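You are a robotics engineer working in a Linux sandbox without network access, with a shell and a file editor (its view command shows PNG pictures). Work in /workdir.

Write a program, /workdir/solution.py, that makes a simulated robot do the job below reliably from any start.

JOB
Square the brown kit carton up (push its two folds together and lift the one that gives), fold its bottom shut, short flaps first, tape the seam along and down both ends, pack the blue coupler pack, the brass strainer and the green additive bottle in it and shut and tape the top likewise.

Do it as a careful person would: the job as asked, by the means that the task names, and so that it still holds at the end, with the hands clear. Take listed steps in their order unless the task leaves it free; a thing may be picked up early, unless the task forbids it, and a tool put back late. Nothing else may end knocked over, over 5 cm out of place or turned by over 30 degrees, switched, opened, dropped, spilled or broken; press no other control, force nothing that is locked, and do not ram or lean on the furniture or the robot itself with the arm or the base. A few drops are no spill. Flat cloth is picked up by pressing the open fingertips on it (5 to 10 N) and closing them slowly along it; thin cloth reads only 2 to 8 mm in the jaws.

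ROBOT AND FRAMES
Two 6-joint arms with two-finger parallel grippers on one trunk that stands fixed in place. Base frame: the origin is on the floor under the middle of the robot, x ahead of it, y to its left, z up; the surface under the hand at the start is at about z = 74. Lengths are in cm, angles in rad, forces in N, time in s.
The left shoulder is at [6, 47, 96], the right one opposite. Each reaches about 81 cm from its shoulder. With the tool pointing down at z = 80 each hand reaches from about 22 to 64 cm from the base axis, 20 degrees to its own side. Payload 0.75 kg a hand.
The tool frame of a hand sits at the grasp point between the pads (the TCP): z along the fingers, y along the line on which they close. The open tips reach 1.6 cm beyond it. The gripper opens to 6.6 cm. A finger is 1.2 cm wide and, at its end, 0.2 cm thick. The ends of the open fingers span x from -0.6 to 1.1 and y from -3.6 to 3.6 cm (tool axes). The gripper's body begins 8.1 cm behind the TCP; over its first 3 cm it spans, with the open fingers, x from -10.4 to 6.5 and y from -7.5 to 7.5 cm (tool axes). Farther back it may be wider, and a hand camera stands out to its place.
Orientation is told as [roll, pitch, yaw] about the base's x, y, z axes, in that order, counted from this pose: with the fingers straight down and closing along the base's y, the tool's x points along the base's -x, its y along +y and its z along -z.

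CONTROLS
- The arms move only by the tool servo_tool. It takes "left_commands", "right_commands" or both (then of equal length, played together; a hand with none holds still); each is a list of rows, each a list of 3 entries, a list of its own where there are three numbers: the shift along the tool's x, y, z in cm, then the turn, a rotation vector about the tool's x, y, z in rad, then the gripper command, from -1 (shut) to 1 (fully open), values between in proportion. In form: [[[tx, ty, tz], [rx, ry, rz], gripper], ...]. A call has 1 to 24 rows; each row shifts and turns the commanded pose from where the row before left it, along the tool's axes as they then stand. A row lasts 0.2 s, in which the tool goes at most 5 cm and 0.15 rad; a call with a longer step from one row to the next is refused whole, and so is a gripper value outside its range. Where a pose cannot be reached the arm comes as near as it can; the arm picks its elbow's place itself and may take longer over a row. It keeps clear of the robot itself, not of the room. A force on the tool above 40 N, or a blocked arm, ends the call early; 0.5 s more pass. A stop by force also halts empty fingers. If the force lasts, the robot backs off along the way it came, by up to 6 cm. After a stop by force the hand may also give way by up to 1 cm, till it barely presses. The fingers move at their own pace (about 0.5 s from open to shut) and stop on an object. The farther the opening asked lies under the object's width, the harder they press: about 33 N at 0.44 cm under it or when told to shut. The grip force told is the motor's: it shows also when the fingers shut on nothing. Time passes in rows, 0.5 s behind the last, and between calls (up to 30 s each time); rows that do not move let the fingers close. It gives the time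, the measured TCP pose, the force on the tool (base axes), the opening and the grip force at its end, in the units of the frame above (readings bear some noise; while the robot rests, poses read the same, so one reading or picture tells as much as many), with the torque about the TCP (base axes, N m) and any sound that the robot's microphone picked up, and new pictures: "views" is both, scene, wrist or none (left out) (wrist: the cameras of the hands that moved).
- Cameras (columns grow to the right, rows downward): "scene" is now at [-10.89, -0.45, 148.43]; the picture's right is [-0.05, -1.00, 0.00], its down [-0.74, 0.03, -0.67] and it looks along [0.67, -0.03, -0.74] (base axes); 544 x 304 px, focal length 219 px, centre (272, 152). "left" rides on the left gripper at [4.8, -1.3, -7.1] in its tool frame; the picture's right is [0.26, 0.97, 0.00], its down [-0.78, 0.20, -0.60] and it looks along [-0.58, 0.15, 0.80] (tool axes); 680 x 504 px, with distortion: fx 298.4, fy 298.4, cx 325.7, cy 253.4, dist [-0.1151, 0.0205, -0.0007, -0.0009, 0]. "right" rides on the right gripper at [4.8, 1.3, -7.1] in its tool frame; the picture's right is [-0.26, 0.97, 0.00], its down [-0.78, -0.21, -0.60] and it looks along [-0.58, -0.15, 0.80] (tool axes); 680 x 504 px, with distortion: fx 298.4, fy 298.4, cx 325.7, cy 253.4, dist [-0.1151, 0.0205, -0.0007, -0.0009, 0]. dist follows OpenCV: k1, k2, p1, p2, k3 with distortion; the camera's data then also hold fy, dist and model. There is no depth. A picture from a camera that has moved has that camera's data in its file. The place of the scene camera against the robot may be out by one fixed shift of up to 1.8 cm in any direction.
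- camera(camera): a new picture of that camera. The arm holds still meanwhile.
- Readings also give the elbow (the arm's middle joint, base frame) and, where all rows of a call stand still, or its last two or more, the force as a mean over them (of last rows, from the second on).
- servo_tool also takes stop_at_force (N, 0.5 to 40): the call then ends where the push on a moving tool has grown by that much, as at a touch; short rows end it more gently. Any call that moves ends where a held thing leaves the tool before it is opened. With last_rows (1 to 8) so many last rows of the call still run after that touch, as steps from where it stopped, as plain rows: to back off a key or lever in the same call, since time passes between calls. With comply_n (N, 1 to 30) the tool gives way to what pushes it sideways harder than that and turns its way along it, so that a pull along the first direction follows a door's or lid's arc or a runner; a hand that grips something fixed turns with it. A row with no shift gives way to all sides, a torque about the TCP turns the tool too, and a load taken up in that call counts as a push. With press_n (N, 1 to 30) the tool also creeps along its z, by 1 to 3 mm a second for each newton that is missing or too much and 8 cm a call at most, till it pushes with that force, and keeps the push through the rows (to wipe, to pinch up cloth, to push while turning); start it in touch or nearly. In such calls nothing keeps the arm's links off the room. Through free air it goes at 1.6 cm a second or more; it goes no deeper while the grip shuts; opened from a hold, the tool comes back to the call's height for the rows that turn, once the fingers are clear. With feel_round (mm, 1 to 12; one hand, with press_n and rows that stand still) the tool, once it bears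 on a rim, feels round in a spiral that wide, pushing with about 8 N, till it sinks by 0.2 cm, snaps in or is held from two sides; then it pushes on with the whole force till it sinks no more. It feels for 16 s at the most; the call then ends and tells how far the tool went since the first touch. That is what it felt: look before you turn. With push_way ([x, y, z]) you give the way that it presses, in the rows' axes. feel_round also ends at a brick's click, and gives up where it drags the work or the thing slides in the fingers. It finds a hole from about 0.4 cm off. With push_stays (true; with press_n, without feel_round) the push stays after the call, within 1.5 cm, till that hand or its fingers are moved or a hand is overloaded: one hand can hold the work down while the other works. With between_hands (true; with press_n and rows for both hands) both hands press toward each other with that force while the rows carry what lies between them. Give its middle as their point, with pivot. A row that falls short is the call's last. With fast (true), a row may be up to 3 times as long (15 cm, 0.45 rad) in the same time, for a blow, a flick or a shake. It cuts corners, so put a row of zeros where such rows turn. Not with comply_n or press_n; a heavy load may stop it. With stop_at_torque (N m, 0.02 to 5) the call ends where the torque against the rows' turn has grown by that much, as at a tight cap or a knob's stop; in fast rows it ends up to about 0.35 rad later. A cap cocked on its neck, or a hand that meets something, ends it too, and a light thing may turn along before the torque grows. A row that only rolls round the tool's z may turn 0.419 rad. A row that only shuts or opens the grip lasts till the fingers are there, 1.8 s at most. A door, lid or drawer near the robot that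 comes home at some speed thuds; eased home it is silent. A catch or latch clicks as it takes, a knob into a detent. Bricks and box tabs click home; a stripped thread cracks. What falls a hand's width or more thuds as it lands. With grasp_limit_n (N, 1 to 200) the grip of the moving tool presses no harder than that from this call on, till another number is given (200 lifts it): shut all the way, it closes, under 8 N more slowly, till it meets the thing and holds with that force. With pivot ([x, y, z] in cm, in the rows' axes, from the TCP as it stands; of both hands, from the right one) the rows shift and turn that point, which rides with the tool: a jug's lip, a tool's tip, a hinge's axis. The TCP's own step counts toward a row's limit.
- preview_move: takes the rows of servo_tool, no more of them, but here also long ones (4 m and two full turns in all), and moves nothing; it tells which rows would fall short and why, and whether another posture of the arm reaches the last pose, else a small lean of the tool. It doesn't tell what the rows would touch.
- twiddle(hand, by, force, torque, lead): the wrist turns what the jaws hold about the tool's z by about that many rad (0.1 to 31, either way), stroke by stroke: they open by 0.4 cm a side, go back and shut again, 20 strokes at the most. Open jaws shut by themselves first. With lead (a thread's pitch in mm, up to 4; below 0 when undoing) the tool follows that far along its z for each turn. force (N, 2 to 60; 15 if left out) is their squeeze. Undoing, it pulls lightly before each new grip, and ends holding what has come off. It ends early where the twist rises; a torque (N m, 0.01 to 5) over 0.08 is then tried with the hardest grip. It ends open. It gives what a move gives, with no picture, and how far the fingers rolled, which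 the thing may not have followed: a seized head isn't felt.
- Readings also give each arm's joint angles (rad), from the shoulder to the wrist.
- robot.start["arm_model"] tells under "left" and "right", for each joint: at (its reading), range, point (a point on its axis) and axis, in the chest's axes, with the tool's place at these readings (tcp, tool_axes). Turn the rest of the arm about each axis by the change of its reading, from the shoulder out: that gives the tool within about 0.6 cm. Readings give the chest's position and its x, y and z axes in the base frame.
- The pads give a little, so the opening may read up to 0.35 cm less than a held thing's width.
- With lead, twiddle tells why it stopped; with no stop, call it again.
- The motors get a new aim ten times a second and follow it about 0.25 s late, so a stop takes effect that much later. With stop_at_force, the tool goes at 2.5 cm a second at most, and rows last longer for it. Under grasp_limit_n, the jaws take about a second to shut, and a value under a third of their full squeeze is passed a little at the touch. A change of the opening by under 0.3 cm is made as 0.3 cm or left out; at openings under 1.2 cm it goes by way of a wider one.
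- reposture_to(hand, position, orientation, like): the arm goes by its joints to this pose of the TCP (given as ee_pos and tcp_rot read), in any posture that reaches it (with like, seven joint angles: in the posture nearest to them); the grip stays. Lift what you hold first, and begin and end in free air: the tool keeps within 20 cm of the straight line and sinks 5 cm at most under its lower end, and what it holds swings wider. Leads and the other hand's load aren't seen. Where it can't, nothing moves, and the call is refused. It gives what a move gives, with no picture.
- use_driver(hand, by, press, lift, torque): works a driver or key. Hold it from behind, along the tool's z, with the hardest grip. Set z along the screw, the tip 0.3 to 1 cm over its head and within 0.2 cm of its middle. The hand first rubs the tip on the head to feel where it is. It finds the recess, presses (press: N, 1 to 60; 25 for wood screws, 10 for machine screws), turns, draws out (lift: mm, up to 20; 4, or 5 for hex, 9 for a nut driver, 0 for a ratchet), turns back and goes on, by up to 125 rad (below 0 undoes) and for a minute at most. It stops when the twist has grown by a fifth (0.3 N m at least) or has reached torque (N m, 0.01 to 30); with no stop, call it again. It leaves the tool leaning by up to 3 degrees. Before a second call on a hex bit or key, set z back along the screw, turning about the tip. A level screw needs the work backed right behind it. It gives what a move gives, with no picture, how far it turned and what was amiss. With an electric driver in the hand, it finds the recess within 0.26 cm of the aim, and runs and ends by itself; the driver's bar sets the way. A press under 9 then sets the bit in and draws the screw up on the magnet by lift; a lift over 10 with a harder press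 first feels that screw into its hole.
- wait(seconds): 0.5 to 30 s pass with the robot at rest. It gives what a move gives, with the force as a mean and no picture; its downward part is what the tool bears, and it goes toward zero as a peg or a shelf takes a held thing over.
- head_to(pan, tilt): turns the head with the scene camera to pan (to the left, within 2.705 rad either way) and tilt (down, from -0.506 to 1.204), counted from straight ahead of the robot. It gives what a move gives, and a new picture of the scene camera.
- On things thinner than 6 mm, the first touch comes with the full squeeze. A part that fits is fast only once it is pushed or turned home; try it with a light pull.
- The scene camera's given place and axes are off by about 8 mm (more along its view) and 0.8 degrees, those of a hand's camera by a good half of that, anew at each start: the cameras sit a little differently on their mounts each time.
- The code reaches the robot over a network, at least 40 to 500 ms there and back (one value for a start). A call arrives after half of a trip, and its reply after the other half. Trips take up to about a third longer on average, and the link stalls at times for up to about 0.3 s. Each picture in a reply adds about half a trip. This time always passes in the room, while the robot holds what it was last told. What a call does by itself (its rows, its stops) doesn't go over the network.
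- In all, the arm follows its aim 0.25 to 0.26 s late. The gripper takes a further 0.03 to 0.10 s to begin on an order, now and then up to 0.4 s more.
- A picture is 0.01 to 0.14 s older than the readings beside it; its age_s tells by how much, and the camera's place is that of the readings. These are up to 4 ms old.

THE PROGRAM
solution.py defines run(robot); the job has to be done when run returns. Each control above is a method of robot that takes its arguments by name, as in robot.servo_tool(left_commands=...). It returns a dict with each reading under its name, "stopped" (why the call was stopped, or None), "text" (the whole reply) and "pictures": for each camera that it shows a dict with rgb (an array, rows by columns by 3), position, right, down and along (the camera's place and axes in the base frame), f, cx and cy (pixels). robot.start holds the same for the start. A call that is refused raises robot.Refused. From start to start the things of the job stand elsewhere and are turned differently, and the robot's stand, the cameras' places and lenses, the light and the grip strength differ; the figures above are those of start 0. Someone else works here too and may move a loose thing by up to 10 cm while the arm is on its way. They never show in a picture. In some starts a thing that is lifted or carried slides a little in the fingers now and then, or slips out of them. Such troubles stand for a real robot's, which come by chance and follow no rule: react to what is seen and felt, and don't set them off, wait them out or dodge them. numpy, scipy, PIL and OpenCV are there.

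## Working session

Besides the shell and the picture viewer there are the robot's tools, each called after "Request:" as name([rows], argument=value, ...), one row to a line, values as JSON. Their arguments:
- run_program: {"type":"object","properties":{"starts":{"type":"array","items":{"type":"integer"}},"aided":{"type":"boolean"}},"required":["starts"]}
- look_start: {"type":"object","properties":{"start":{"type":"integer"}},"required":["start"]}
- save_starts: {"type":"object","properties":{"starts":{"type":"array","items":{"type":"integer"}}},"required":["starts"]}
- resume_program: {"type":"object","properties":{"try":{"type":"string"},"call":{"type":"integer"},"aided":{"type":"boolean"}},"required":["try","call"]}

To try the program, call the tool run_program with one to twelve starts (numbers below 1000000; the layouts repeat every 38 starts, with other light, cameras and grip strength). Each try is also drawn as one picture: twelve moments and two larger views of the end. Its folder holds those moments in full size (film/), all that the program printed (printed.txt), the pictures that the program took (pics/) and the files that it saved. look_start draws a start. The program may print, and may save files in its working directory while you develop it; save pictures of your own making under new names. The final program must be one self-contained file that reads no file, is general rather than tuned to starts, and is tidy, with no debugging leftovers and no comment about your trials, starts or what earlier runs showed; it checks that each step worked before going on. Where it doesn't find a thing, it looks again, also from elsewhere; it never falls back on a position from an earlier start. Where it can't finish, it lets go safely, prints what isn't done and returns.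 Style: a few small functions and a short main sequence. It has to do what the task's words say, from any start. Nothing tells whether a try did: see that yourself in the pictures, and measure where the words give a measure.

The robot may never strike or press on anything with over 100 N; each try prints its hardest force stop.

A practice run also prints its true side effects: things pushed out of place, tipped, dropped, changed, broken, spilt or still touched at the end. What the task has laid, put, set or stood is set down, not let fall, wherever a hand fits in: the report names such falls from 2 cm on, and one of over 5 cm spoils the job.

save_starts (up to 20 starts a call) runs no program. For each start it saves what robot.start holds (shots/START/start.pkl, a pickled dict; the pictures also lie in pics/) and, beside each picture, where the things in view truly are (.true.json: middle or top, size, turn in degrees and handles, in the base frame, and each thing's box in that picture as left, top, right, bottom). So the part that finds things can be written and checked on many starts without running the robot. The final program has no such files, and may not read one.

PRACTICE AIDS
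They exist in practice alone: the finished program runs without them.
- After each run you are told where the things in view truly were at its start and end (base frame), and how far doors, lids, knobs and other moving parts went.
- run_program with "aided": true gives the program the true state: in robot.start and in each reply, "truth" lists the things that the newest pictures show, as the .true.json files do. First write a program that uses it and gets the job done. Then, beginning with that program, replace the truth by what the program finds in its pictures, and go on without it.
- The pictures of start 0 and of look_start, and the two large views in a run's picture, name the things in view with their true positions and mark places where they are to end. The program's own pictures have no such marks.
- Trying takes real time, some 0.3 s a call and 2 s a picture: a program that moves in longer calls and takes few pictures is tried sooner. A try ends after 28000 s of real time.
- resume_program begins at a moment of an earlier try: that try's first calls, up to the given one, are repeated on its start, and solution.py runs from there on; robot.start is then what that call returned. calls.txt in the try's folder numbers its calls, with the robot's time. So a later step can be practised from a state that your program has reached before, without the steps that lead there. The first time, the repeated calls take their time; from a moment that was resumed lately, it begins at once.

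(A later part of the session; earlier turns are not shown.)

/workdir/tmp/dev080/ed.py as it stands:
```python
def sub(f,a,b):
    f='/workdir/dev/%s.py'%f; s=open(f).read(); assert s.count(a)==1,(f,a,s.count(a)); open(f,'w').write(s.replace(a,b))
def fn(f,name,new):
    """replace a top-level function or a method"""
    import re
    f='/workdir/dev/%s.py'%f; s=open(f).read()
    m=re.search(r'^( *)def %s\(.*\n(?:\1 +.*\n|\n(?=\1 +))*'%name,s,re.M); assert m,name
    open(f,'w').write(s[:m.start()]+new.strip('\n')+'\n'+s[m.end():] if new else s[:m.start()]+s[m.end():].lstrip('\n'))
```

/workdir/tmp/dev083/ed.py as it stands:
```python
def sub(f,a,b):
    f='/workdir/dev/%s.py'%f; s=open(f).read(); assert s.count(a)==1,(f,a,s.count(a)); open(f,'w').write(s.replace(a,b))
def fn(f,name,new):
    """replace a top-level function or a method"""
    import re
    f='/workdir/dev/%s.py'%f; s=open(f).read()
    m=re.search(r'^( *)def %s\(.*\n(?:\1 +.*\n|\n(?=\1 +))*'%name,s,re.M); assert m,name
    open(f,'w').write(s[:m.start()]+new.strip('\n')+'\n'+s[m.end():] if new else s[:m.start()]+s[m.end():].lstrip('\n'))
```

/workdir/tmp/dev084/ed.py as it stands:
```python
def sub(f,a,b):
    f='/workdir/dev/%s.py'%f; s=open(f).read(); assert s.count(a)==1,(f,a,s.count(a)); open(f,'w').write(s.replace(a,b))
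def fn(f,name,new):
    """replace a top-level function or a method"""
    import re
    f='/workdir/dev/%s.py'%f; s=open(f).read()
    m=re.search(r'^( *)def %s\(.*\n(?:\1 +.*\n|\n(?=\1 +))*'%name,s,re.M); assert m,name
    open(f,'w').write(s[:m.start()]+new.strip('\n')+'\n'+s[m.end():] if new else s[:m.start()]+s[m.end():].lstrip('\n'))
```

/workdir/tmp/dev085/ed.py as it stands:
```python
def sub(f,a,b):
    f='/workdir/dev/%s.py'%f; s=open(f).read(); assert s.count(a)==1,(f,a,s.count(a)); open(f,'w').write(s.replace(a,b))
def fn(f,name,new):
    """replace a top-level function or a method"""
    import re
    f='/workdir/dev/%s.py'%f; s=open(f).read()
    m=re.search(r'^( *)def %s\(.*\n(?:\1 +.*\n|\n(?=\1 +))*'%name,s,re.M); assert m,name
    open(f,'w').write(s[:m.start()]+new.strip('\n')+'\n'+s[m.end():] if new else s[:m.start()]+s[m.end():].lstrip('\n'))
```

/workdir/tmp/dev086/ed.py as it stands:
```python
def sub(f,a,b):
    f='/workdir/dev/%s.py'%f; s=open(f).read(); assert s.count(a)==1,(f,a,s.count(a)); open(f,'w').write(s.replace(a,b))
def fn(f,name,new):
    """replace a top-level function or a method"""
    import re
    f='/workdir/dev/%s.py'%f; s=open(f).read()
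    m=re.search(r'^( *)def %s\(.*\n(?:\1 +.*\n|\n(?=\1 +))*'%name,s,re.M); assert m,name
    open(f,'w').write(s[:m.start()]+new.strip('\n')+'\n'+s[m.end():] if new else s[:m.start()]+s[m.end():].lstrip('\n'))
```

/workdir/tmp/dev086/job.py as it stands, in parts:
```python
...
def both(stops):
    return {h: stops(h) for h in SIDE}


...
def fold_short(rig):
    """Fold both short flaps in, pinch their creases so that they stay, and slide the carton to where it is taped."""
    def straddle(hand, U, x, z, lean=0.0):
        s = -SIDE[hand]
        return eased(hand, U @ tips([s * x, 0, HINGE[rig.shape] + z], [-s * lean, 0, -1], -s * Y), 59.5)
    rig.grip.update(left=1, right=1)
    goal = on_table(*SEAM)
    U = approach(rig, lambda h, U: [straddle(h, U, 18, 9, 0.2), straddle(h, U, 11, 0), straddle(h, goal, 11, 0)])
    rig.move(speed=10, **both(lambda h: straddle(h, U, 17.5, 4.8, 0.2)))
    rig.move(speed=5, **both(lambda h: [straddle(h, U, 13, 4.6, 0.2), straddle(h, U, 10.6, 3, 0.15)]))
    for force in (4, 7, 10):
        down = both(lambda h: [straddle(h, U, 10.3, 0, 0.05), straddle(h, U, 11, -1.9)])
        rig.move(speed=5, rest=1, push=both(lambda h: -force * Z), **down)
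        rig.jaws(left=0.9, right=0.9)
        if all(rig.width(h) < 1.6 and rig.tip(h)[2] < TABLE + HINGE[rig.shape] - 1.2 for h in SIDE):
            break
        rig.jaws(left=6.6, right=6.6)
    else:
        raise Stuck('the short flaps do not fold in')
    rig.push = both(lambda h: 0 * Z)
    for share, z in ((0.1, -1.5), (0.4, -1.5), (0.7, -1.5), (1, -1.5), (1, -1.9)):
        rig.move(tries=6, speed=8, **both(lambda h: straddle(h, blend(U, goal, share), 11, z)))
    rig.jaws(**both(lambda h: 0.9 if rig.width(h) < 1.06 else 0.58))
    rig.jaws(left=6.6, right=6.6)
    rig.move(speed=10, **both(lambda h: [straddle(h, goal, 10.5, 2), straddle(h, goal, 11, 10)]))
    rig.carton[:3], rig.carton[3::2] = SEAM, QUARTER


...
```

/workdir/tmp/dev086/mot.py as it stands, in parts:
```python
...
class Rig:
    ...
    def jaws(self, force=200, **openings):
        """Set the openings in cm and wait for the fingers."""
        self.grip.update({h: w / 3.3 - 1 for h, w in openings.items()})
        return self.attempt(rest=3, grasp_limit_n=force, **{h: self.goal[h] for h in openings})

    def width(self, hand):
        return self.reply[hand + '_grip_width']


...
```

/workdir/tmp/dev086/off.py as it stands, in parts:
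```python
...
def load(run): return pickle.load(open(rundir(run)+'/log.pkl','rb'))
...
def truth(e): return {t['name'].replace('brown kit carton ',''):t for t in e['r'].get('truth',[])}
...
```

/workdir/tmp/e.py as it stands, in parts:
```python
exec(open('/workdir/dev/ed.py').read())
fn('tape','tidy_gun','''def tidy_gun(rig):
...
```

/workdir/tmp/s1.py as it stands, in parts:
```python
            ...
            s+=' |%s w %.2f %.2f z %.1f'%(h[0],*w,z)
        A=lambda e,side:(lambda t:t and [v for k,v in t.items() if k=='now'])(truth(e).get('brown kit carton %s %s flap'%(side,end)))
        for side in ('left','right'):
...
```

```bash
cd /workdir && grep -n "def truth" -A4 dev/off.py; cat dev/fl.py | cut -c1-250; python - <<'E'
exec(open('/workdir/dev/off.py').read())
E={e['n']:e for e in load('84.232')[1:]}
for n in (302,310,321): print(n,list(truth(E[n])))
E
```

```text
43:def truth(e): return {t['name'].replace('brown kit carton ',''):t for t in e['r'].get('truth',[])}
44-def crop(v,p,w,size=420):
45-    u=v.pixels(p); im=cv2.resize(cv2.getRectSubPix(bgr(v),(w,w),tuple(u)),(size,size),interpolation=cv2.INTER_CUBIC); cv2.putText(im,'%s%s'%(v.n,v.name[0]),(3,18),0,.6,(0,255,255),2); return im
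46-def gun_truth(g,G0):
47-    """true gun frame from its truth entry, starting from a guess"""
# fl.py run a b: per call tips in believed carton frame, lag, width, force, flaps
exec(open('/workdir/dev/off.py').read())
L=load(sys.argv[1]); f=lambda v:','.join('%.1f'%x for x in v)
for e in L[1:]:
    r=e['r']; st=e['rig']
    if not int(sys.argv[2])<=e['n']<=int(sys.argv[3]) or e['name']!='servo_tool': continue
    U=on_table(*st['carton'][:3]); o=[]; t=truth(e); end='bottom' if st['shape']=='upended' else 'top'
    for h in SIDE:
        c=st['cal'][h]; p=carry(inv(U)@true_pose(h,qq(r,h),c),TIP); g=carry(inv(U)@true_pose(h,st['goal'][h],c),TIP)
        o.append('|%s e%s w%.2f g%.0f F%s'%(f(p),f(p-g),r[h+'_grip_width'],r[h+'_grasp_force'],','.join('%.0f'%x for x in U[:3,:3].T@r[h+'_wrist_force'])))
    i=t.get('inside'); print(e['n'],*o,'|',*[k[0]+'%.0f'%v['now'] for k,v in sorted(t.items()) if end in k],f(i['top'])+' %.0f'%i['yaw'] if i else '','STOP' if r['stopped'] else '')
302 ['brown kit carton', 'blue coupler pack', 'inside', 'brass strainer', 'green additive bottle', 'red tape gun', 'front top flap', 'back top flap', 'left top flap']
310 ['brown kit carton', 'blue coupler pack', 'inside', 'brass strainer', 'green additive bottle', 'left top flap', 'right top flap', 'left wall', 'right wall', 'left bottom flap', 'right bottom flap', 'back wall', 'back bottom flap', 'front bottom flap', 'back top flap', 'front top flap']
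321 ['brown kit carton', 'blue coupler pack', 'inside', 'brass strainer', 'green additive bottle', 'back top flap', 'front top flap', 'back wall', 'right top flap', 'left top flap', 'right wall', 'back bottom flap', 'front bottom flap', 'right bottom flap', 'left wall', 'left bottom flap']
```

```bash
cd /workdir && sed -i "s/'brown kit carton %s %s flap'/'%s %s flap'/" tmp/s1.py && python tmp/s1.py 'runs/084*' 'runs/083_start22[3-8]' | sed 's/ z -[0-9.]*//g; s/|r w/w/; s/|l w//' | sort -k2,2 -s | tail -22; python dev/fl.py 84.232 302 328 | sed 's/|[^|]*|[^|]*| / /' | cut -d' ' -f1-6 | tr '\n' ';'
```

```text
84.221 e  w 0.96 1.01  1.14 1.01 |l 155 161 159 -> 95 |r 163 163 161 -> 97
84.231 e  w 0.92 0.96  1.05 0.97 |l 162 167 159 -> 98 |r 165 166 155 -> 98
84.232 e  w 1.10 0.97  0.80 0.88 |l 166 166 163 -> 98 |r 162 169 159 -> 100
84.233 e  w 1.34 0.95  0.92 0.90 |l 162 164 163 -> 99 |r 155 163 163 -> 97
84.234 e  w 0.97 0.94  1.26 0.79 |l 161 168 166 -> 98 |r 162 163 163 -> 98
84.235 e  w 0.95 1.03  0.99 0.53 |l 162 172 172 -> 101 |r 163 163 160 -> 94
83.223 r  w 1.30 0.93  1.07 0.99 |l 163 166 166 -> 100 |r 163 165 154 -> 95
83.224 r  w 1.04 0.94  1.08 0.94 |l 162 164 164 -> 98 |r 164 166 165 -> 98
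83.225 r  w 1.05 1.01  1.05 0.66 |l 166 167 166 -> 100 |r 160 170 170 -> 98
83.226 r  w 1.07 0.93  1.07 1.01 |l 163 167 167 -> 100 |r 157 158 158 -> 95
83.227 r  w 1.40 1.38  0.99 1.04 |l 153 153 153 -> 92 |r 160 160 156 -> 90
83.228 r  w 1.04 0.97  1.04 1.03 |l 152 156 155 -> 90 |r 159 160 158 -> 92
84.206 r  w 0.94 0.94  1.01 1.05 |l 164 164 164 -> 97 |r 162 162 160 -> 94
84.212 r  w 1.09 1.04  1.05 0.80 |l 158 160 158 -> 92 |r 156 161 161 -> 95
84.218 r  w 1.13 1.05  1.00 1.03 |l 156 163 161 -> 94 |r 160 160 151 -> 93
84.220 r  w 0.97 0.95  0.95 0.93 |l 170 170 167 -> 104 |r 170 170 167 -> 100
84.221 r  w 0.96 0.99  0.99 1.05 |l 163 163 162 -> 95 |r 162 162 158 -> 91
84.231 r  w 0.92 0.92  1.00 0.96 |l 165 166 166 -> 98 |r 163 166 163 -> 97
84.232 r  w 0.88 0.80  0.97 0.95 |l 168 170 170 -> 103 |r 163 163 163 -> 98
84.233 r  w 1.12 0.62  1.29 0.73 |l 162 172 172 -> 102 |r 153 167 167 -> 101
84.234 r  w 1.26 0.86  1.30 0.97 |l 158 169 118 -> 96 |r 162 169 164 -> 98
84.235 r  w 1.14 1.03  0.95 1.03 |l 158 161 161 -> 97 |r 163 163 160 -> 93
303  b-50 f-53 l-0 r-0;305  b-50 f-53 l-0 r-0;306  b-50 f-53 l38 r47;307  b-50 f-53 l117 r119;308  b-50 f-53 l168 r163;311  b-50 f-53 l168 r163;312  b-50 f-53 l168 r163;313  b-50 f-53 l168 r163;314  b-50 f-53 l168 r163;315  b-50 f-53 l170 r163;316  b-50 f-53 l170 r163;317  b-50 f-53 l129 r122;318  b-50 f-53 l103 r98;319  b-50 f-53 l103 r98;321  b-7 f-4 l103 r98;322  b33 f33 l103 r98;323  b88 f91 l103 r98;324  b90 f91 l103 r98;325  b90 f91 l103 r98;326  b90 f91 l103 r98;328  b90 f91 l103 r98;
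```

```bash
cd /workdir && python - <<'E'
exec(open('dev/ed.py').read())
sub('job',"rig.jaws(left=0.9, right=0.9)","rig.jaws(left=1.15, right=1.15)")
sub('job',"rig.width(h) < 1.6 and","rig.width(h) < 1.75 and")
sub('job',"""    rig.jaws(**both(lambda h: 0.9 if rig.width(h) < 1.06 else 0.58))
""","")
E
./mk main
```

```text
(no output)
```

Request:
run_program(starts=[248,249,250,251,252,253,254,255], aided=true)

```text
start 248: the program ran to its end; ended at 1126 s after 526 calls; force stops 0; side effects: none; picture: runs/086_start248/film.png
truly, at the start (base frame, cm): brown kit carton middle [43.4, -15.8, 74.2], turned -105.0 degrees; blue coupler pack middle [28.0, 9.0, 75.7], turned 168.0 degrees; brown kit carton inside top [38.6, -14.5, 81.8], turned -105.0 degrees; brass strainer middle [50.9, 17.8, 75.2], turned 53.0 degrees; green additive bottle middle [42.9, 10.2, 77.9], turned -120.0 degrees; brown kit carton left bottom flap middle [35.6, -10.1, 74.8], turned to 0.0 degrees (shut 90.0, open 0.0); brown kit carton front bottom flap middle [34.3, -13.3, 74.2], turned to 0.0 degrees (shut 90.0, open 0.0); brown kit carton left wall middle [44.3, -12.4, 74.8], turned to 2.0 degrees (shut 90.0, open 0.0); brown kit carton back bottom flap middle [30.4, -27.8, 75.1], turned to 0.0 degrees (shut 90.0, open 0.0); brown kit carton back wall middle [39.4, -30.3, 75.1], turned to 178.0 degrees (shut 90.0, open 0.0); brown kit carton left top flap middle [53.0, -14.8, 74.8], turned to 0.0 degrees (shut 90.0, open 0.0); brown kit carton front top flap middle [52.4, -18.3, 74.2], turned to 0.0 degrees (shut 90.0, open 0.0); brown kit carton back top flap middle [48.5, -32.7, 75.1], turned to 0.0 degrees (shut 90.0, open 0.0)
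truly, at the end (base frame, cm): brown kit carton middle [35.4, -12.5, 79.7], turned 154.0 degrees; blue coupler pack middle [42.1, -8.7, 76.4], turned 64.0 degrees; brown kit carton inside top [38.8, -5.6, 74.8], turned 154.0 degrees; brass strainer middle [34.3, -6.4, 75.8], turned -26.0 degrees; green additive bottle middle [38.9, -1.9, 78.2], turned -117.0 degrees; red tape gun middle [42.5, -58.9, 76.9], turned 5.0 degrees; brown kit carton front top flap middle [37.1, -9.0, 85.3], turned to 90.2 degrees (shut 90.0, open 0.0); brown kit carton left top flap middle [45.1, -8.8, 84.9], turned to 90.0 degrees (shut 90.0, open 0.0); brown kit carton left wall middle [48.6, -10.3, 79.7], turned to 87.4 degrees (shut 90.0, open 0.0); leaflet middle [72.1, -26.5, 87.3], turned -79.0 degrees
truly, parts that move: brown kit carton left bottom flap turns from 90 (shut) to 0 (open) degrees: 0 at the start, 0 to 172 on the way, 89.7 at the end; brown kit carton front bottom flap turns from 90 (shut) to 0 (open) degrees: 0 at the start, 0 to 90.5 on the way, 90 at the end; brown kit carton left wall turns from 90 (shut) to 0 (open) degrees: 2 at the start, 2 to 135 on the way, 87.4 at the end; brown kit carton back bottom flap turns from 90 (shut) to 0 (open) degrees: 0 at the start, 0 to 90.4 on the way, 90 at the end; brown kit carton back wall turns from 90 (shut) to 0 (open) degrees: 178 at the start, 45 to 178 on the way, 92.6 at the end; brown kit carton left top flap turns from 90 (shut) to 0 (open) degrees: 0 at the start, 0 to 155.2 on the way, 90 at the end; brown kit carton front top flap turns from 90 (shut) to 0 (open) degrees: 0 at the start, -98.8 to 90.3 on the way, 90.2 at the end; brown kit carton back top flap turns from 90 (shut) to 0 (open) degrees: 0 at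 the start, -95.8 to 90.4 on the way, 90.3 at the end
[1@11] Trouble: the blue coupler pack slipped out of the hand.
  at 37 ['make_room:1042']
[2@79] [3@114] [4@131] [5@225] [6@243] [7@252] [8@325] Trouble: the tape does not cover the seam and both ends.
  at 446 []
[end@526]
band 0.83 0.95 0.92 0.78 0.18 0.84 0.79 0.02 0.88 0.78 0.95 0.86

start 249: the program ran to its end; ended at 923 s after 386 calls; force stops 0; side effects: none; picture: runs/086_start249/film.png
truly, at the start (base frame, cm): brown kit carton middle [42.6, -8.0, 74.2], turned -64.0 degrees; blue coupler pack middle [39.4, 13.5, 75.7], turned 79.0 degrees; brown kit carton inside top [38.1, -10.1, 81.8], turned -64.0 degrees; brass strainer middle [42.6, 29.2, 75.2], turned 144.0 degrees; green additive bottle middle [47.3, 16.2, 77.9], turned 73.0 degrees; brown kit carton left bottom flap middle [33.0, -8.7, 74.8], turned to 0.0 degrees (shut 90.0, open 0.0); brown kit carton left top flap middle [49.2, -0.9, 74.8], turned to 0.0 degrees (shut 90.0, open 0.0); brown kit carton front bottom flap middle [34.1, -12.0, 74.2], turned to 0.0 degrees (shut 90.0, open 0.0); brown kit carton left wall middle [41.1, -4.8, 74.8], turned to 2.0 degrees (shut 90.0, open 0.0); brown kit carton front top flap middle [51.1, -3.9, 74.2], turned to 0.0 degrees (shut 90.0, open 0.0); brown kit carton back bottom flap middle [40.6, -25.5, 75.1], turned to 0.0 degrees (shut 90.0, open 0.0); brown kit carton back wall middle [49.0, -21.5, 75.1], turned to 178.0 degrees (shut 90.0, open 0.0)
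truly, at the end (base frame, cm): brown kit carton middle [34.5, -12.3, 79.7], turned 153.0 degrees; blue coupler pack middle [41.1, -8.5, 76.4], turned 65.0 degrees; brown kit carton inside top [37.9, -5.4, 74.8], turned 153.0 degrees; brass strainer middle [33.0, -6.6, 75.8], turned 154.0 degrees; green additive bottle middle [37.7, -2.4, 78.2], turned 64.0 degrees; red tape gun middle [42.4, -49.1, 76.9], turned 6.0 degrees; brown kit carton front top flap middle [36.2, -8.9, 85.3], turned to 90.5 degrees (shut 90.0, open 0.0); brown kit carton left top flap middle [44.2, -8.8, 84.3], turned to 98.6 degrees (shut 90.0, open 0.0); brown kit carton left wall middle [47.6, -10.3, 79.7], turned to 87.5 degrees (shut 90.0, open 0.0)
truly, parts that move: brown kit carton left bottom flap turns from 90 (shut) to 0 (open) degrees: 0 at the start, 0 to 158.5 on the way, 89.7 at the end; brown kit carton left top flap turns from 90 (shut) to 0 (open) degrees: 0 at the start, 0 to 163.1 on the way, 98.6 at the end; brown kit carton front bottom flap turns from 90 (shut) to 0 (open) degrees: 0 at the start, 0 to 90.4 on the way, 90 at the end; brown kit carton left wall turns from 90 (shut) to 0 (open) degrees: 2 at the start, 2 to 135 on the way, 87.5 at the end; brown kit carton front top flap turns from 90 (shut) to 0 (open) degrees: 0 at the start, -103.9 to 90.5 on the way, 90.5 at the end; brown kit carton back bottom flap turns from 90 (shut) to 0 (open) degrees: 0 at the start, 0 to 90.4 on the way, 90 at the end; brown kit carton back wall turns from 90 (shut) to 0 (open) degrees: 178 at the start, 45 to 178 on the way, 92.5 at the end; brown kit carton back top flap turns from 90 (shut) to 0 (open) degrees: 0 at the start, -99.5 to 90.4 on the way, 90.3 at the end
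[1@11] [2@63] [3@97] [4@114] [5@202] [6@220] [7@229] [8@300] [end@386]
band 0.75 0.95 0.81 0.78 0.96 0.88

start 250: the program ran to its end; ended at 886 s after 379 calls; force stops 0; side effects: none; picture: runs/086_start250/film.png
truly, at the start (base frame, cm): brown kit carton middle [33.0, -0.5, 74.2], turned -83.0 degrees; blue coupler pack middle [57.0, 26.9, 75.7], turned -142.0 degrees; brown kit carton inside top [28.0, -1.0, 81.8], turned -83.0 degrees; brass strainer middle [35.5, 17.8, 75.2], turned 127.0 degrees; green additive bottle middle [49.9, 9.3, 77.9], turned 59.0 degrees; brown kit carton back wall middle [34.7, -15.3, 75.1], turned to 178.0 degrees (shut 90.0, open 0.0); brown kit carton left wall middle [32.6, 3.0, 74.8], turned to 2.0 degrees (shut 90.0, open 0.0); brown kit carton front top flap middle [42.3, 0.6, 74.2], turned to 0.0 degrees (shut 90.0, open 0.0); brown kit carton left top flap middle [41.5, 4.1, 74.8], turned to 0.0 degrees (shut 90.0, open 0.0); brown kit carton back top flap middle [44.0, -14.3, 75.1], turned to 0.0 degrees (shut 90.0, open 0.0); brown kit carton front bottom flap middle [23.6, -1.5, 74.2], turned to 0.0 degrees (shut 90.0, open 0.0); brown kit carton left bottom flap middle [23.6, 2.0, 74.8], turned to 0.0 degrees (shut 90.0, open 0.0); brown kit carton back bottom flap middle [25.4, -16.4, 75.1], turned to 0.0 degrees (shut 90.0, open 0.0); red tape gun middle [41.4, -43.8, 76.9], turned 5.0 degrees
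truly, at the end (base frame, cm): brown kit carton middle [34.1, -12.4, 79.7], turned 152.0 degrees; blue coupler pack middle [40.6, -9.0, 76.4], turned -120.0 degrees; brown kit carton inside top [37.7, -5.6, 74.8], turned 152.0 degrees; brass strainer middle [32.5, -6.8, 75.8], turned 155.0 degrees; green additive bottle middle [37.1, -2.5, 78.2], turned 63.0 degrees; red tape gun middle [40.3, -43.7, 76.9], turned 6.0 degrees; brown kit carton front top flap middle [35.9, -9.0, 85.3], turned to 90.0 degrees (shut 90.0, open 0.0); brown kit carton left top flap middle [43.8, -9.1, 84.8], turned to 91.9 degrees (shut 90.0, open 0.0); brown kit carton left wall middle [47.3, -10.7, 79.7], turned to 87.4 degrees (shut 90.0, open 0.0)
truly, parts that move: brown kit carton back wall turns from 90 (shut) to 0 (open) degrees: 178 at the start, 45 to 178 on the way, 92.6 at the end; brown kit carton left wall turns from 90 (shut) to 0 (open) degrees: 2 at the start, 2 to 135 on the way, 87.4 at the end; brown kit carton front top flap turns from 90 (shut) to 0 (open) degrees: 0 at the start, -99.9 to 90.3 on the way, 90 at the end; brown kit carton left top flap turns from 90 (shut) to 0 (open) degrees: 0 at the start, 0 to 155.6 on the way, 91.9 at the end; brown kit carton back top flap turns from 90 (shut) to 0 (open) degrees: 0 at the start, -94.2 to 90.3 on the way, 90.3 at the end; brown kit carton front bottom flap turns from 90 (shut) to 0 (open) degrees: 0 at the start, 0 to 90.4 on the way, 90 at the end; brown kit carton left bottom flap turns from 90 (shut) to 0 (open) degrees: 0 at the start, 0 to 152.7 on the way, 89.7 at the end; brown kit carton back bottom flap turns from 90 (shut) to 0 (open) degrees: 0 at the start, 0 to 90.2 on the way, 90 at the end
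[1@11] [2@62] [3@98] [4@115] [5@198] [6@216] [7@225] [8@297] [end@379]
band 0.73 0.92 0.91 0.71 0.93 0.85

start 251: the program ran to its end; ended at 880 s after 428 calls; force stops 0; side effects: none; picture: runs/086_start251/film.png
truly, at the start (base frame, cm): brown kit carton middle [42.4, -7.5, 74.2], turned -67.0 degrees; blue coupler pack middle [51.9, 20.9, 75.7], turned -119.0 degrees; brown kit carton inside top [37.8, -9.4, 81.8], turned -67.0 degrees; brass strainer middle [65.2, 27.1, 75.2], turned 13.0 degrees; green additive bottle middle [30.1, 18.5, 77.9], turned 120.0 degrees; brown kit carton back bottom flap middle [39.5, -24.9, 75.1], turned to 0.0 degrees (shut 90.0, open 0.0); brown kit carton front bottom flap middle [33.7, -11.1, 74.2], turned to 0.0 degrees (shut 90.0, open 0.0); brown kit carton back wall middle [48.2, -21.3, 75.1], turned to 178.0 degrees (shut 90.0, open 0.0); brown kit carton left bottom flap middle [32.8, -7.7, 74.8], turned to 0.0 degrees (shut 90.0, open 0.0); brown kit carton left wall middle [41.1, -4.2, 74.8], turned to 2.0 degrees (shut 90.0, open 0.0); brown kit carton back top flap middle [56.8, -17.7, 75.1], turned to 0.0 degrees (shut 90.0, open 0.0); brown kit carton front top flap middle [51.1, -3.9, 74.2], turned to 0.0 degrees (shut 90.0, open 0.0); brown kit carton left top flap middle [49.4, -0.8, 74.8], turned to 0.0 degrees (shut 90.0, open 0.0); red tape gun middle [46.4, -43.8, 76.9], turned 5.0 degrees; leaflet middle [77.9, -5.1, 87.3], turned -94.0 degrees
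truly, at the end (base frame, cm): brown kit carton middle [34.3, -12.6, 79.7], turned 153.0 degrees; blue coupler pack middle [41.5, -9.0, 76.4], turned -117.0 degrees; brown kit carton inside top [37.8, -5.7, 74.8], turned 153.0 degrees; brass strainer middle [33.1, -6.8, 75.8], turned -25.0 degrees; green additive bottle middle [37.7, -2.3, 78.2], turned -114.0 degrees; red tape gun middle [47.7, -44.1, 76.9], turned 6.0 degrees; brown kit carton front top flap middle [36.0, -9.2, 85.3], turned to 90.3 degrees (shut 90.0, open 0.0); brown kit carton left top flap middle [44.0, -9.0, 84.6], turned to 94.7 degrees (shut 90.0, open 0.0); brown kit carton left wall middle [47.5, -10.6, 79.7], turned to 87.5 degrees (shut 90.0, open 0.0)
truly, parts that move: brown kit carton back bottom flap turns from 90 (shut) to 0 (open) degrees: 0 at the start, 0 to 90.4 on the way, 90 at the end; brown kit carton front bottom flap turns from 90 (shut) to 0 (open) degrees: 0 at the start, 0 to 90.4 on the way, 90 at the end; brown kit carton back wall turns from 90 (shut) to 0 (open) degrees: 178 at the start, 45 to 178 on the way, 92.5 at the end; brown kit carton left bottom flap turns from 90 (shut) to 0 (open) degrees: 0 at the start, 0 to 162.5 on the way, 89.7 at the end; brown kit carton left wall turns from 90 (shut) to 0 (open) degrees: 2 at the start, 2 to 135 on the way, 87.5 at the end; brown kit carton back top flap turns from 90 (shut) to 0 (open) degrees: 0 at the start, -95 to 90.4 on the way, 90.3 at the end; brown kit carton front top flap turns from 90 (shut) to 0 (open) degrees: 0 at the start, -100.4 to 90.4 on the way, 90.3 at the end; brown kit carton left top flap turns from 90 (shut) to 0 (open) degrees: 0 at the start, 0 to 158.9 on the way, 94.7 at the end
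[1@11] Trouble: the brass strainer slipped out of the hand.
  at 39 ['make_room:1042']
[2@83] [3@118] [4@135] [5@224] [6@242] [7@251] Trouble: the blue coupler pack slipped out of the hand.
  at 264 ['pack:1326']
[8@337] [end@428]
band 0.64 0.96 0.90 0.65 0.99 0.85

start 252: the program ran to its end; ended at 857 s after 410 calls; force stops 0; side effects: none; picture: runs/086_start252/film.png
truly, at the start (base frame, cm): brown kit carton middle [35.7, -12.0, 74.2], turned -84.0 degrees; blue coupler pack middle [56.3, 7.0, 75.7], turned -71.0 degrees; brown kit carton inside top [30.8, -12.5, 81.8], turned -84.0 degrees; brass strainer middle [32.6, 4.4, 75.2], turned 66.0 degrees; green additive bottle middle [45.4, 6.8, 77.9], turned 66.0 degrees; brown kit carton left wall middle [35.3, -8.5, 74.8], turned to 2.0 degrees (shut 90.0, open 0.0); brown kit carton left top flap middle [44.3, -7.6, 74.8], turned to 0.0 degrees (shut 90.0, open 0.0); brown kit carton left bottom flap middle [26.4, -9.5, 74.8], turned to 0.0 degrees (shut 90.0, open 0.0); brown kit carton front bottom flap middle [26.4, -13.0, 74.2], turned to 0.0 degrees (shut 90.0, open 0.0); brown kit carton back bottom flap middle [27.9, -27.9, 75.1], turned to 0.0 degrees (shut 90.0, open 0.0); brown kit carton front top flap middle [45.0, -11.0, 74.2], turned to 0.0 degrees (shut 90.0, open 0.0); brown kit carton back wall middle [37.3, -26.9, 75.1], turned to 178.0 degrees (shut 90.0, open 0.0); brown kit carton back top flap middle [46.6, -25.9, 75.1], turned to 0.0 degrees (shut 90.0, open 0.0)
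truly, at the end (base frame, cm): brown kit carton middle [35.2, -12.3, 79.7], turned 152.0 degrees; blue coupler pack middle [41.9, -8.6, 76.4], turned -116.0 degrees; brown kit carton inside top [38.8, -5.6, 74.8], turned 152.0 degrees; brass strainer middle [33.5, -5.8, 75.8], turned -25.0 degrees; green additive bottle middle [38.6, -1.7, 78.2], turned 61.0 degrees; red tape gun middle [46.2, -54.6, 76.9], turned 5.0 degrees; brown kit carton front top flap middle [37.0, -9.0, 85.3], turned to 90.3 degrees (shut 90.0, open 0.0); brown kit carton left top flap middle [44.9, -9.1, 84.7], turned to 92.9 degrees (shut 90.0, open 0.0); brown kit carton left wall middle [48.4, -10.7, 79.7], turned to 87.4 degrees (shut 90.0, open 0.0)
truly, parts that move: brown kit carton left wall turns from 90 (shut) to 0 (open) degrees: 2 at the start, 2 to 135 on the way, 87.4 at the end; brown kit carton left top flap turns from 90 (shut) to 0 (open) degrees: 0 at the start, 0 to 162.8 on the way, 92.9 at the end; brown kit carton left bottom flap turns from 90 (shut) to 0 (open) degrees: 0 at the start, 0 to 156.9 on the way, 89.7 at the end; brown kit carton front bottom flap turns from 90 (shut) to 0 (open) degrees: 0 at the start, 0 to 90.5 on the way, 90 at the end; brown kit carton back bottom flap turns from 90 (shut) to 0 (open) degrees: 0 at the start, 0 to 90.4 on the way, 90 at the end; brown kit carton front top flap turns from 90 (shut) to 0 (open) degrees: 0 at the start, -102 to 90.4 on the way, 90.3 at the end; brown kit carton back wall turns from 90 (shut) to 0 (open) degrees: 178 at the start, 45 to 178 on the way, 92.6 at the end; brown kit carton back top flap turns from 90 (shut) to 0 (open) degrees: 0 at the start, -101.4 to 90.5 on the way, 90.5 at the end
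[1@11] Trouble: the blue coupler pack slipped out of the hand.
  at 56 ['make_room:1042']
[2@83] [3@118] [4@135] [5@221] [6@239] [7@248] [8@320] [end@410]
band 0.81 0.94 0.86 0.75 0.93 0.83

start 253: the program ran to its end; ended at 993 s after 479 calls; force stops 0; side effects: none; picture: runs/086_start253/film.png
truly, at the start (base frame, cm): brown kit carton middle [36.5, -5.2, 74.2], turned -101.0 degrees; blue coupler pack middle [46.4, 22.4, 75.7], turned -160.0 degrees; brown kit carton inside top [31.6, -4.3, 81.8], turned -101.0 degrees; brass strainer middle [38.9, 12.9, 75.2], turned -139.0 degrees; green additive bottle middle [29.2, 19.5, 77.9], turned -165.0 degrees; brown kit carton left wall middle [37.2, -1.8, 74.8], turned to 2.0 degrees (shut 90.0, open 0.0); brown kit carton back wall middle [33.7, -20.0, 75.1], turned to 178.0 degrees (shut 90.0, open 0.0); brown kit carton front bottom flap middle [27.3, -3.5, 74.2], turned to 0.0 degrees (shut 90.0, open 0.0); brown kit carton left bottom flap middle [28.3, -0.1, 74.8], turned to 0.0 degrees (shut 90.0, open 0.0); brown kit carton back bottom flap middle [24.5, -18.2, 75.1], turned to 0.0 degrees (shut 90.0, open 0.0); brown kit carton front top flap middle [45.7, -7.0, 74.2], turned to 0.0 degrees (shut 90.0, open 0.0); brown kit carton left top flap middle [46.0, -3.5, 74.8], turned to 0.0 degrees (shut 90.0, open 0.0); brown kit carton back top flap middle [42.9, -21.7, 75.1], turned to 0.0 degrees (shut 90.0, open 0.0); leaflet middle [69.0, -15.2, 87.3], turned -90.0 degrees; red tape gun middle [41.4, -43.8, 76.9], turned 5.0 degrees
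truly, at the end (base frame, cm): brown kit carton middle [34.4, -11.8, 79.7], turned 151.0 degrees; blue coupler pack middle [41.2, -7.7, 76.4], turned -115.0 degrees; brown kit carton inside top [38.0, -5.0, 74.8], turned 151.0 degrees; brass strainer middle [32.3, -5.7, 75.8], turned 153.0 degrees; green additive bottle middle [38.1, -1.0, 78.2], turned -117.0 degrees; red tape gun middle [42.2, -43.5, 76.9], turned 5.0 degrees; brown kit carton front top flap middle [36.2, -8.4, 85.3], turned to 90.3 degrees (shut 90.0, open 0.0); brown kit carton left top flap middle [44.1, -8.5, 84.7], turned to 93.4 degrees (shut 90.0, open 0.0); brown kit carton left wall middle [47.6, -10.2, 79.7], turned to 87.4 degrees (shut 90.0, open 0.0)
truly, parts that move: brown kit carton left wall turns from 90 (shut) to 0 (open) degrees: 2 at the start, 2 to 135 on the way, 87.4 at the end; brown kit carton back wall turns from 90 (shut) to 0 (open) degrees: 178 at the start, 45 to 178 on the way, 92.6 at the end; brown kit carton front bottom flap turns from 90 (shut) to 0 (open) degrees: 0 at the start, 0 to 90.5 on the way, 90 at the end; brown kit carton left bottom flap turns from 90 (shut) to 0 (open) degrees: 0 at the start, 0 to 159.6 on the way, 89.7 at the end; brown kit carton back bottom flap turns from 90 (shut) to 0 (open) degrees: 0 at the start, 0 to 90.4 on the way, 90 at the end; brown kit carton front top flap turns from 90 (shut) to 0 (open) degrees: 0 at the start, -103.5 to 90.4 on the way, 90.3 at the end; brown kit carton left top flap turns from 90 (shut) to 0 (open) degrees: 0 at the start, 0 to 162.4 on the way, 93.4 at the end; brown kit carton back top flap turns from 90 (shut) to 0 (open) degrees: 0 at the start, -98.4 to 90.3 on the way, 90.3 at the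 end
[1@11] Trouble: the blue coupler pack has been moved.
  at 30 ['make_room:1042']
[2@73] [3@108] [4@125] [5@216] [6@234] [7@243] [8@315] Trouble: the tape does not cover the seam and both ends.
  at 400 []
[end@479]
band 0.68 0.97 0.82 0.72 0.47 0.86 0.79 0.43 0.85 0.76 0.94 0.87

start 254: the program ran to its end; ended at 823 s after 383 calls; force stops 0; side effects: none; picture: runs/086_start254/film.png
truly, at the start (base frame, cm): blue coupler pack middle [37.0, 6.2, 75.7], turned -8.0 degrees; brown kit carton inside top [37.3, -13.5, 81.8], turned -110.0 degrees; brass strainer middle [56.7, 19.0, 75.2], turned 11.0 degrees; green additive bottle middle [50.4, 11.3, 77.9], turned 105.0 degrees; brown kit carton front bottom flap middle [33.1, -11.9, 74.2], turned to 0.0 degrees (shut 90.0, open 0.0); brown kit carton left bottom flap middle [34.7, -8.8, 74.8], turned to 0.0 degrees (shut 90.0, open 0.0); brown kit carton back bottom flap middle [27.9, -26.0, 75.1], turned to 0.0 degrees (shut 90.0, open 0.0); brown kit carton left wall middle [43.2, -11.9, 74.8], turned to 2.0 degrees (shut 90.0, open 0.0); brown kit carton back wall middle [36.8, -29.3, 75.1], turned to 178.0 degrees (shut 90.0, open 0.0); brown kit carton left top flap middle [51.6, -15.0, 74.8], turned to 0.0 degrees (shut 90.0, open 0.0); brown kit carton front top flap middle [50.7, -18.4, 74.2], turned to 0.0 degrees (shut 90.0, open 0.0); brown kit carton back top flap middle [45.6, -32.5, 75.1], turned to 0.0 degrees (shut 90.0, open 0.0)
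truly, at the end (base frame, cm): brown kit carton middle [34.7, -12.7, 79.7], turned 153.0 degrees; blue coupler pack middle [41.6, -9.1, 76.4], turned -118.0 degrees; brown kit carton inside top [38.2, -5.9, 74.8], turned 153.0 degrees; brass strainer middle [33.6, -5.9, 75.8], turned -27.0 degrees; green additive bottle middle [38.8, -1.9, 78.2], turned 62.0 degrees; red tape gun middle [41.0, -58.5, 76.9], turned 4.0 degrees; brown kit carton front top flap middle [36.4, -9.3, 85.3], turned to 90.3 degrees (shut 90.0, open 0.0); brown kit carton left top flap middle [44.4, -9.3, 84.7], turned to 93.1 degrees (shut 90.0, open 0.0); brown kit carton left wall middle [47.9, -10.9, 79.7], turned to 87.4 degrees (shut 90.0, open 0.0)
truly, parts that move: brown kit carton front bottom flap turns from 90 (shut) to 0 (open) degrees: 0 at the start, -0.9 to 90.6 on the way, 90 at the end; brown kit carton left bottom flap turns from 90 (shut) to 0 (open) degrees: 0 at the start, 0 to 156.7 on the way, 89.7 at the end; brown kit carton back bottom flap turns from 90 (shut) to 0 (open) degrees: 0 at the start, -1.5 to 90.6 on the way, 90 at the end; brown kit carton left wall turns from 90 (shut) to 0 (open) degrees: 2 at the start, 2 to 135 on the way, 87.4 at the end; brown kit carton back wall turns from 90 (shut) to 0 (open) degrees: 178 at the start, 45 to 178 on the way, 92.6 at the end; brown kit carton left top flap turns from 90 (shut) to 0 (open) degrees: 0 at the start, 0 to 159.1 on the way, 93.1 at the end; brown kit carton front top flap turns from 90 (shut) to 0 (open) degrees: 0 at the start, -100.5 to 90.4 on the way, 90.3 at the end; brown kit carton back top flap turns from 90 (shut) to 0 (open) degrees: 0 at the start, -94.1 to 90.4 on the way, 90.3 at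 the end
[1@11] [2@64] [3@98] [4@115] [5@204] [6@222] [7@231] [8@299] [end@383]
band 0.76 0.90 0.88 0.74 0.97 0.84

start 255: the program ran to its end; ended at 926 s after 417 calls; force stops 0; side effects: none; picture: runs/086_start255/film.png
truly, at the start (base frame, cm): brown kit carton middle [45.8, -8.3, 74.2], turned -76.0 degrees; blue coupler pack middle [63.1, 10.0, 75.7], turned 70.0 degrees; brown kit carton inside top [41.0, -9.5, 81.8], turned -76.0 degrees; brass strainer middle [28.5, 5.8, 75.2], turned -111.0 degrees; green additive bottle middle [43.1, 16.0, 77.9], turned 71.0 degrees; brown kit carton left bottom flap middle [36.2, -7.1, 74.8], turned to 0.0 degrees (shut 90.0, open 0.0); brown kit carton left wall middle [45.0, -4.9, 74.8], turned to 2.0 degrees (shut 90.0, open 0.0); brown kit carton front bottom flap middle [36.7, -10.6, 74.2], turned to 0.0 degrees (shut 90.0, open 0.0); brown kit carton left top flap middle [53.7, -2.7, 74.8], turned to 0.0 degrees (shut 90.0, open 0.0); brown kit carton back bottom flap middle [40.4, -25.1, 75.1], turned to 0.0 degrees (shut 90.0, open 0.0); brown kit carton front top flap middle [54.9, -6.0, 74.2], turned to 0.0 degrees (shut 90.0, open 0.0); brown kit carton back wall middle [49.5, -22.8, 75.1], turned to 178.0 degrees (shut 90.0, open 0.0)
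truly, at the end (base frame, cm): brown kit carton middle [34.4, -12.2, 79.7], turned 154.0 degrees; blue coupler pack middle [41.0, -9.4, 76.4], turned 64.0 degrees; brown kit carton inside top [37.8, -5.4, 74.8], turned 154.0 degrees; brass strainer middle [33.0, -6.7, 75.8], turned -26.0 degrees; green additive bottle middle [37.3, -1.5, 78.5], turned -26.0 degrees; red tape gun middle [42.3, -59.5, 76.9], turned 6.0 degrees; brown kit carton front top flap middle [36.0, -8.8, 85.3], turned to 90.3 degrees (shut 90.0, open 0.0); brown kit carton left top flap middle [44.0, -8.6, 84.7], turned to 93.0 degrees (shut 90.0, open 0.0); brown kit carton left wall middle [47.5, -10.2, 79.7], turned to 87.4 degrees (shut 90.0, open 0.0)
truly, parts that move: brown kit carton left bottom flap turns from 90 (shut) to 0 (open) degrees: 0 at the start, 0 to 159.5 on the way, 89.7 at the end; brown kit carton left wall turns from 90 (shut) to 0 (open) degrees: 2 at the start, 2 to 135 on the way, 87.4 at the end; brown kit carton front bottom flap turns from 90 (shut) to 0 (open) degrees: 0 at the start, 0 to 90.5 on the way, 90 at the end; brown kit carton left top flap turns from 90 (shut) to 0 (open) degrees: 0 at the start, 0 to 159.7 on the way, 93 at the end; brown kit carton back bottom flap turns from 90 (shut) to 0 (open) degrees: 0 at the start, 0 to 90.4 on the way, 90 at the end; brown kit carton front top flap turns from 90 (shut) to 0 (open) degrees: 0 at the start, -96.6 to 90.4 on the way, 90.3 at the end; brown kit carton back wall turns from 90 (shut) to 0 (open) degrees: 178 at the start, 45 to 178 on the way, 92.6 at the end; brown kit carton back top flap turns from 90 (shut) to 0 (open) degrees: 0 at the start, -99 to 90.2 on the way, 90.2 at the end
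[1@11] [2@71] [3@115] [4@132] [5@221] [6@239] [7@248] Trouble: the blue coupler pack has been moved.
  at 256 ['pack:1326']
[8@328] [end@417]
band 0.68 0.93 0.91 0.63 0.97 0.84
```

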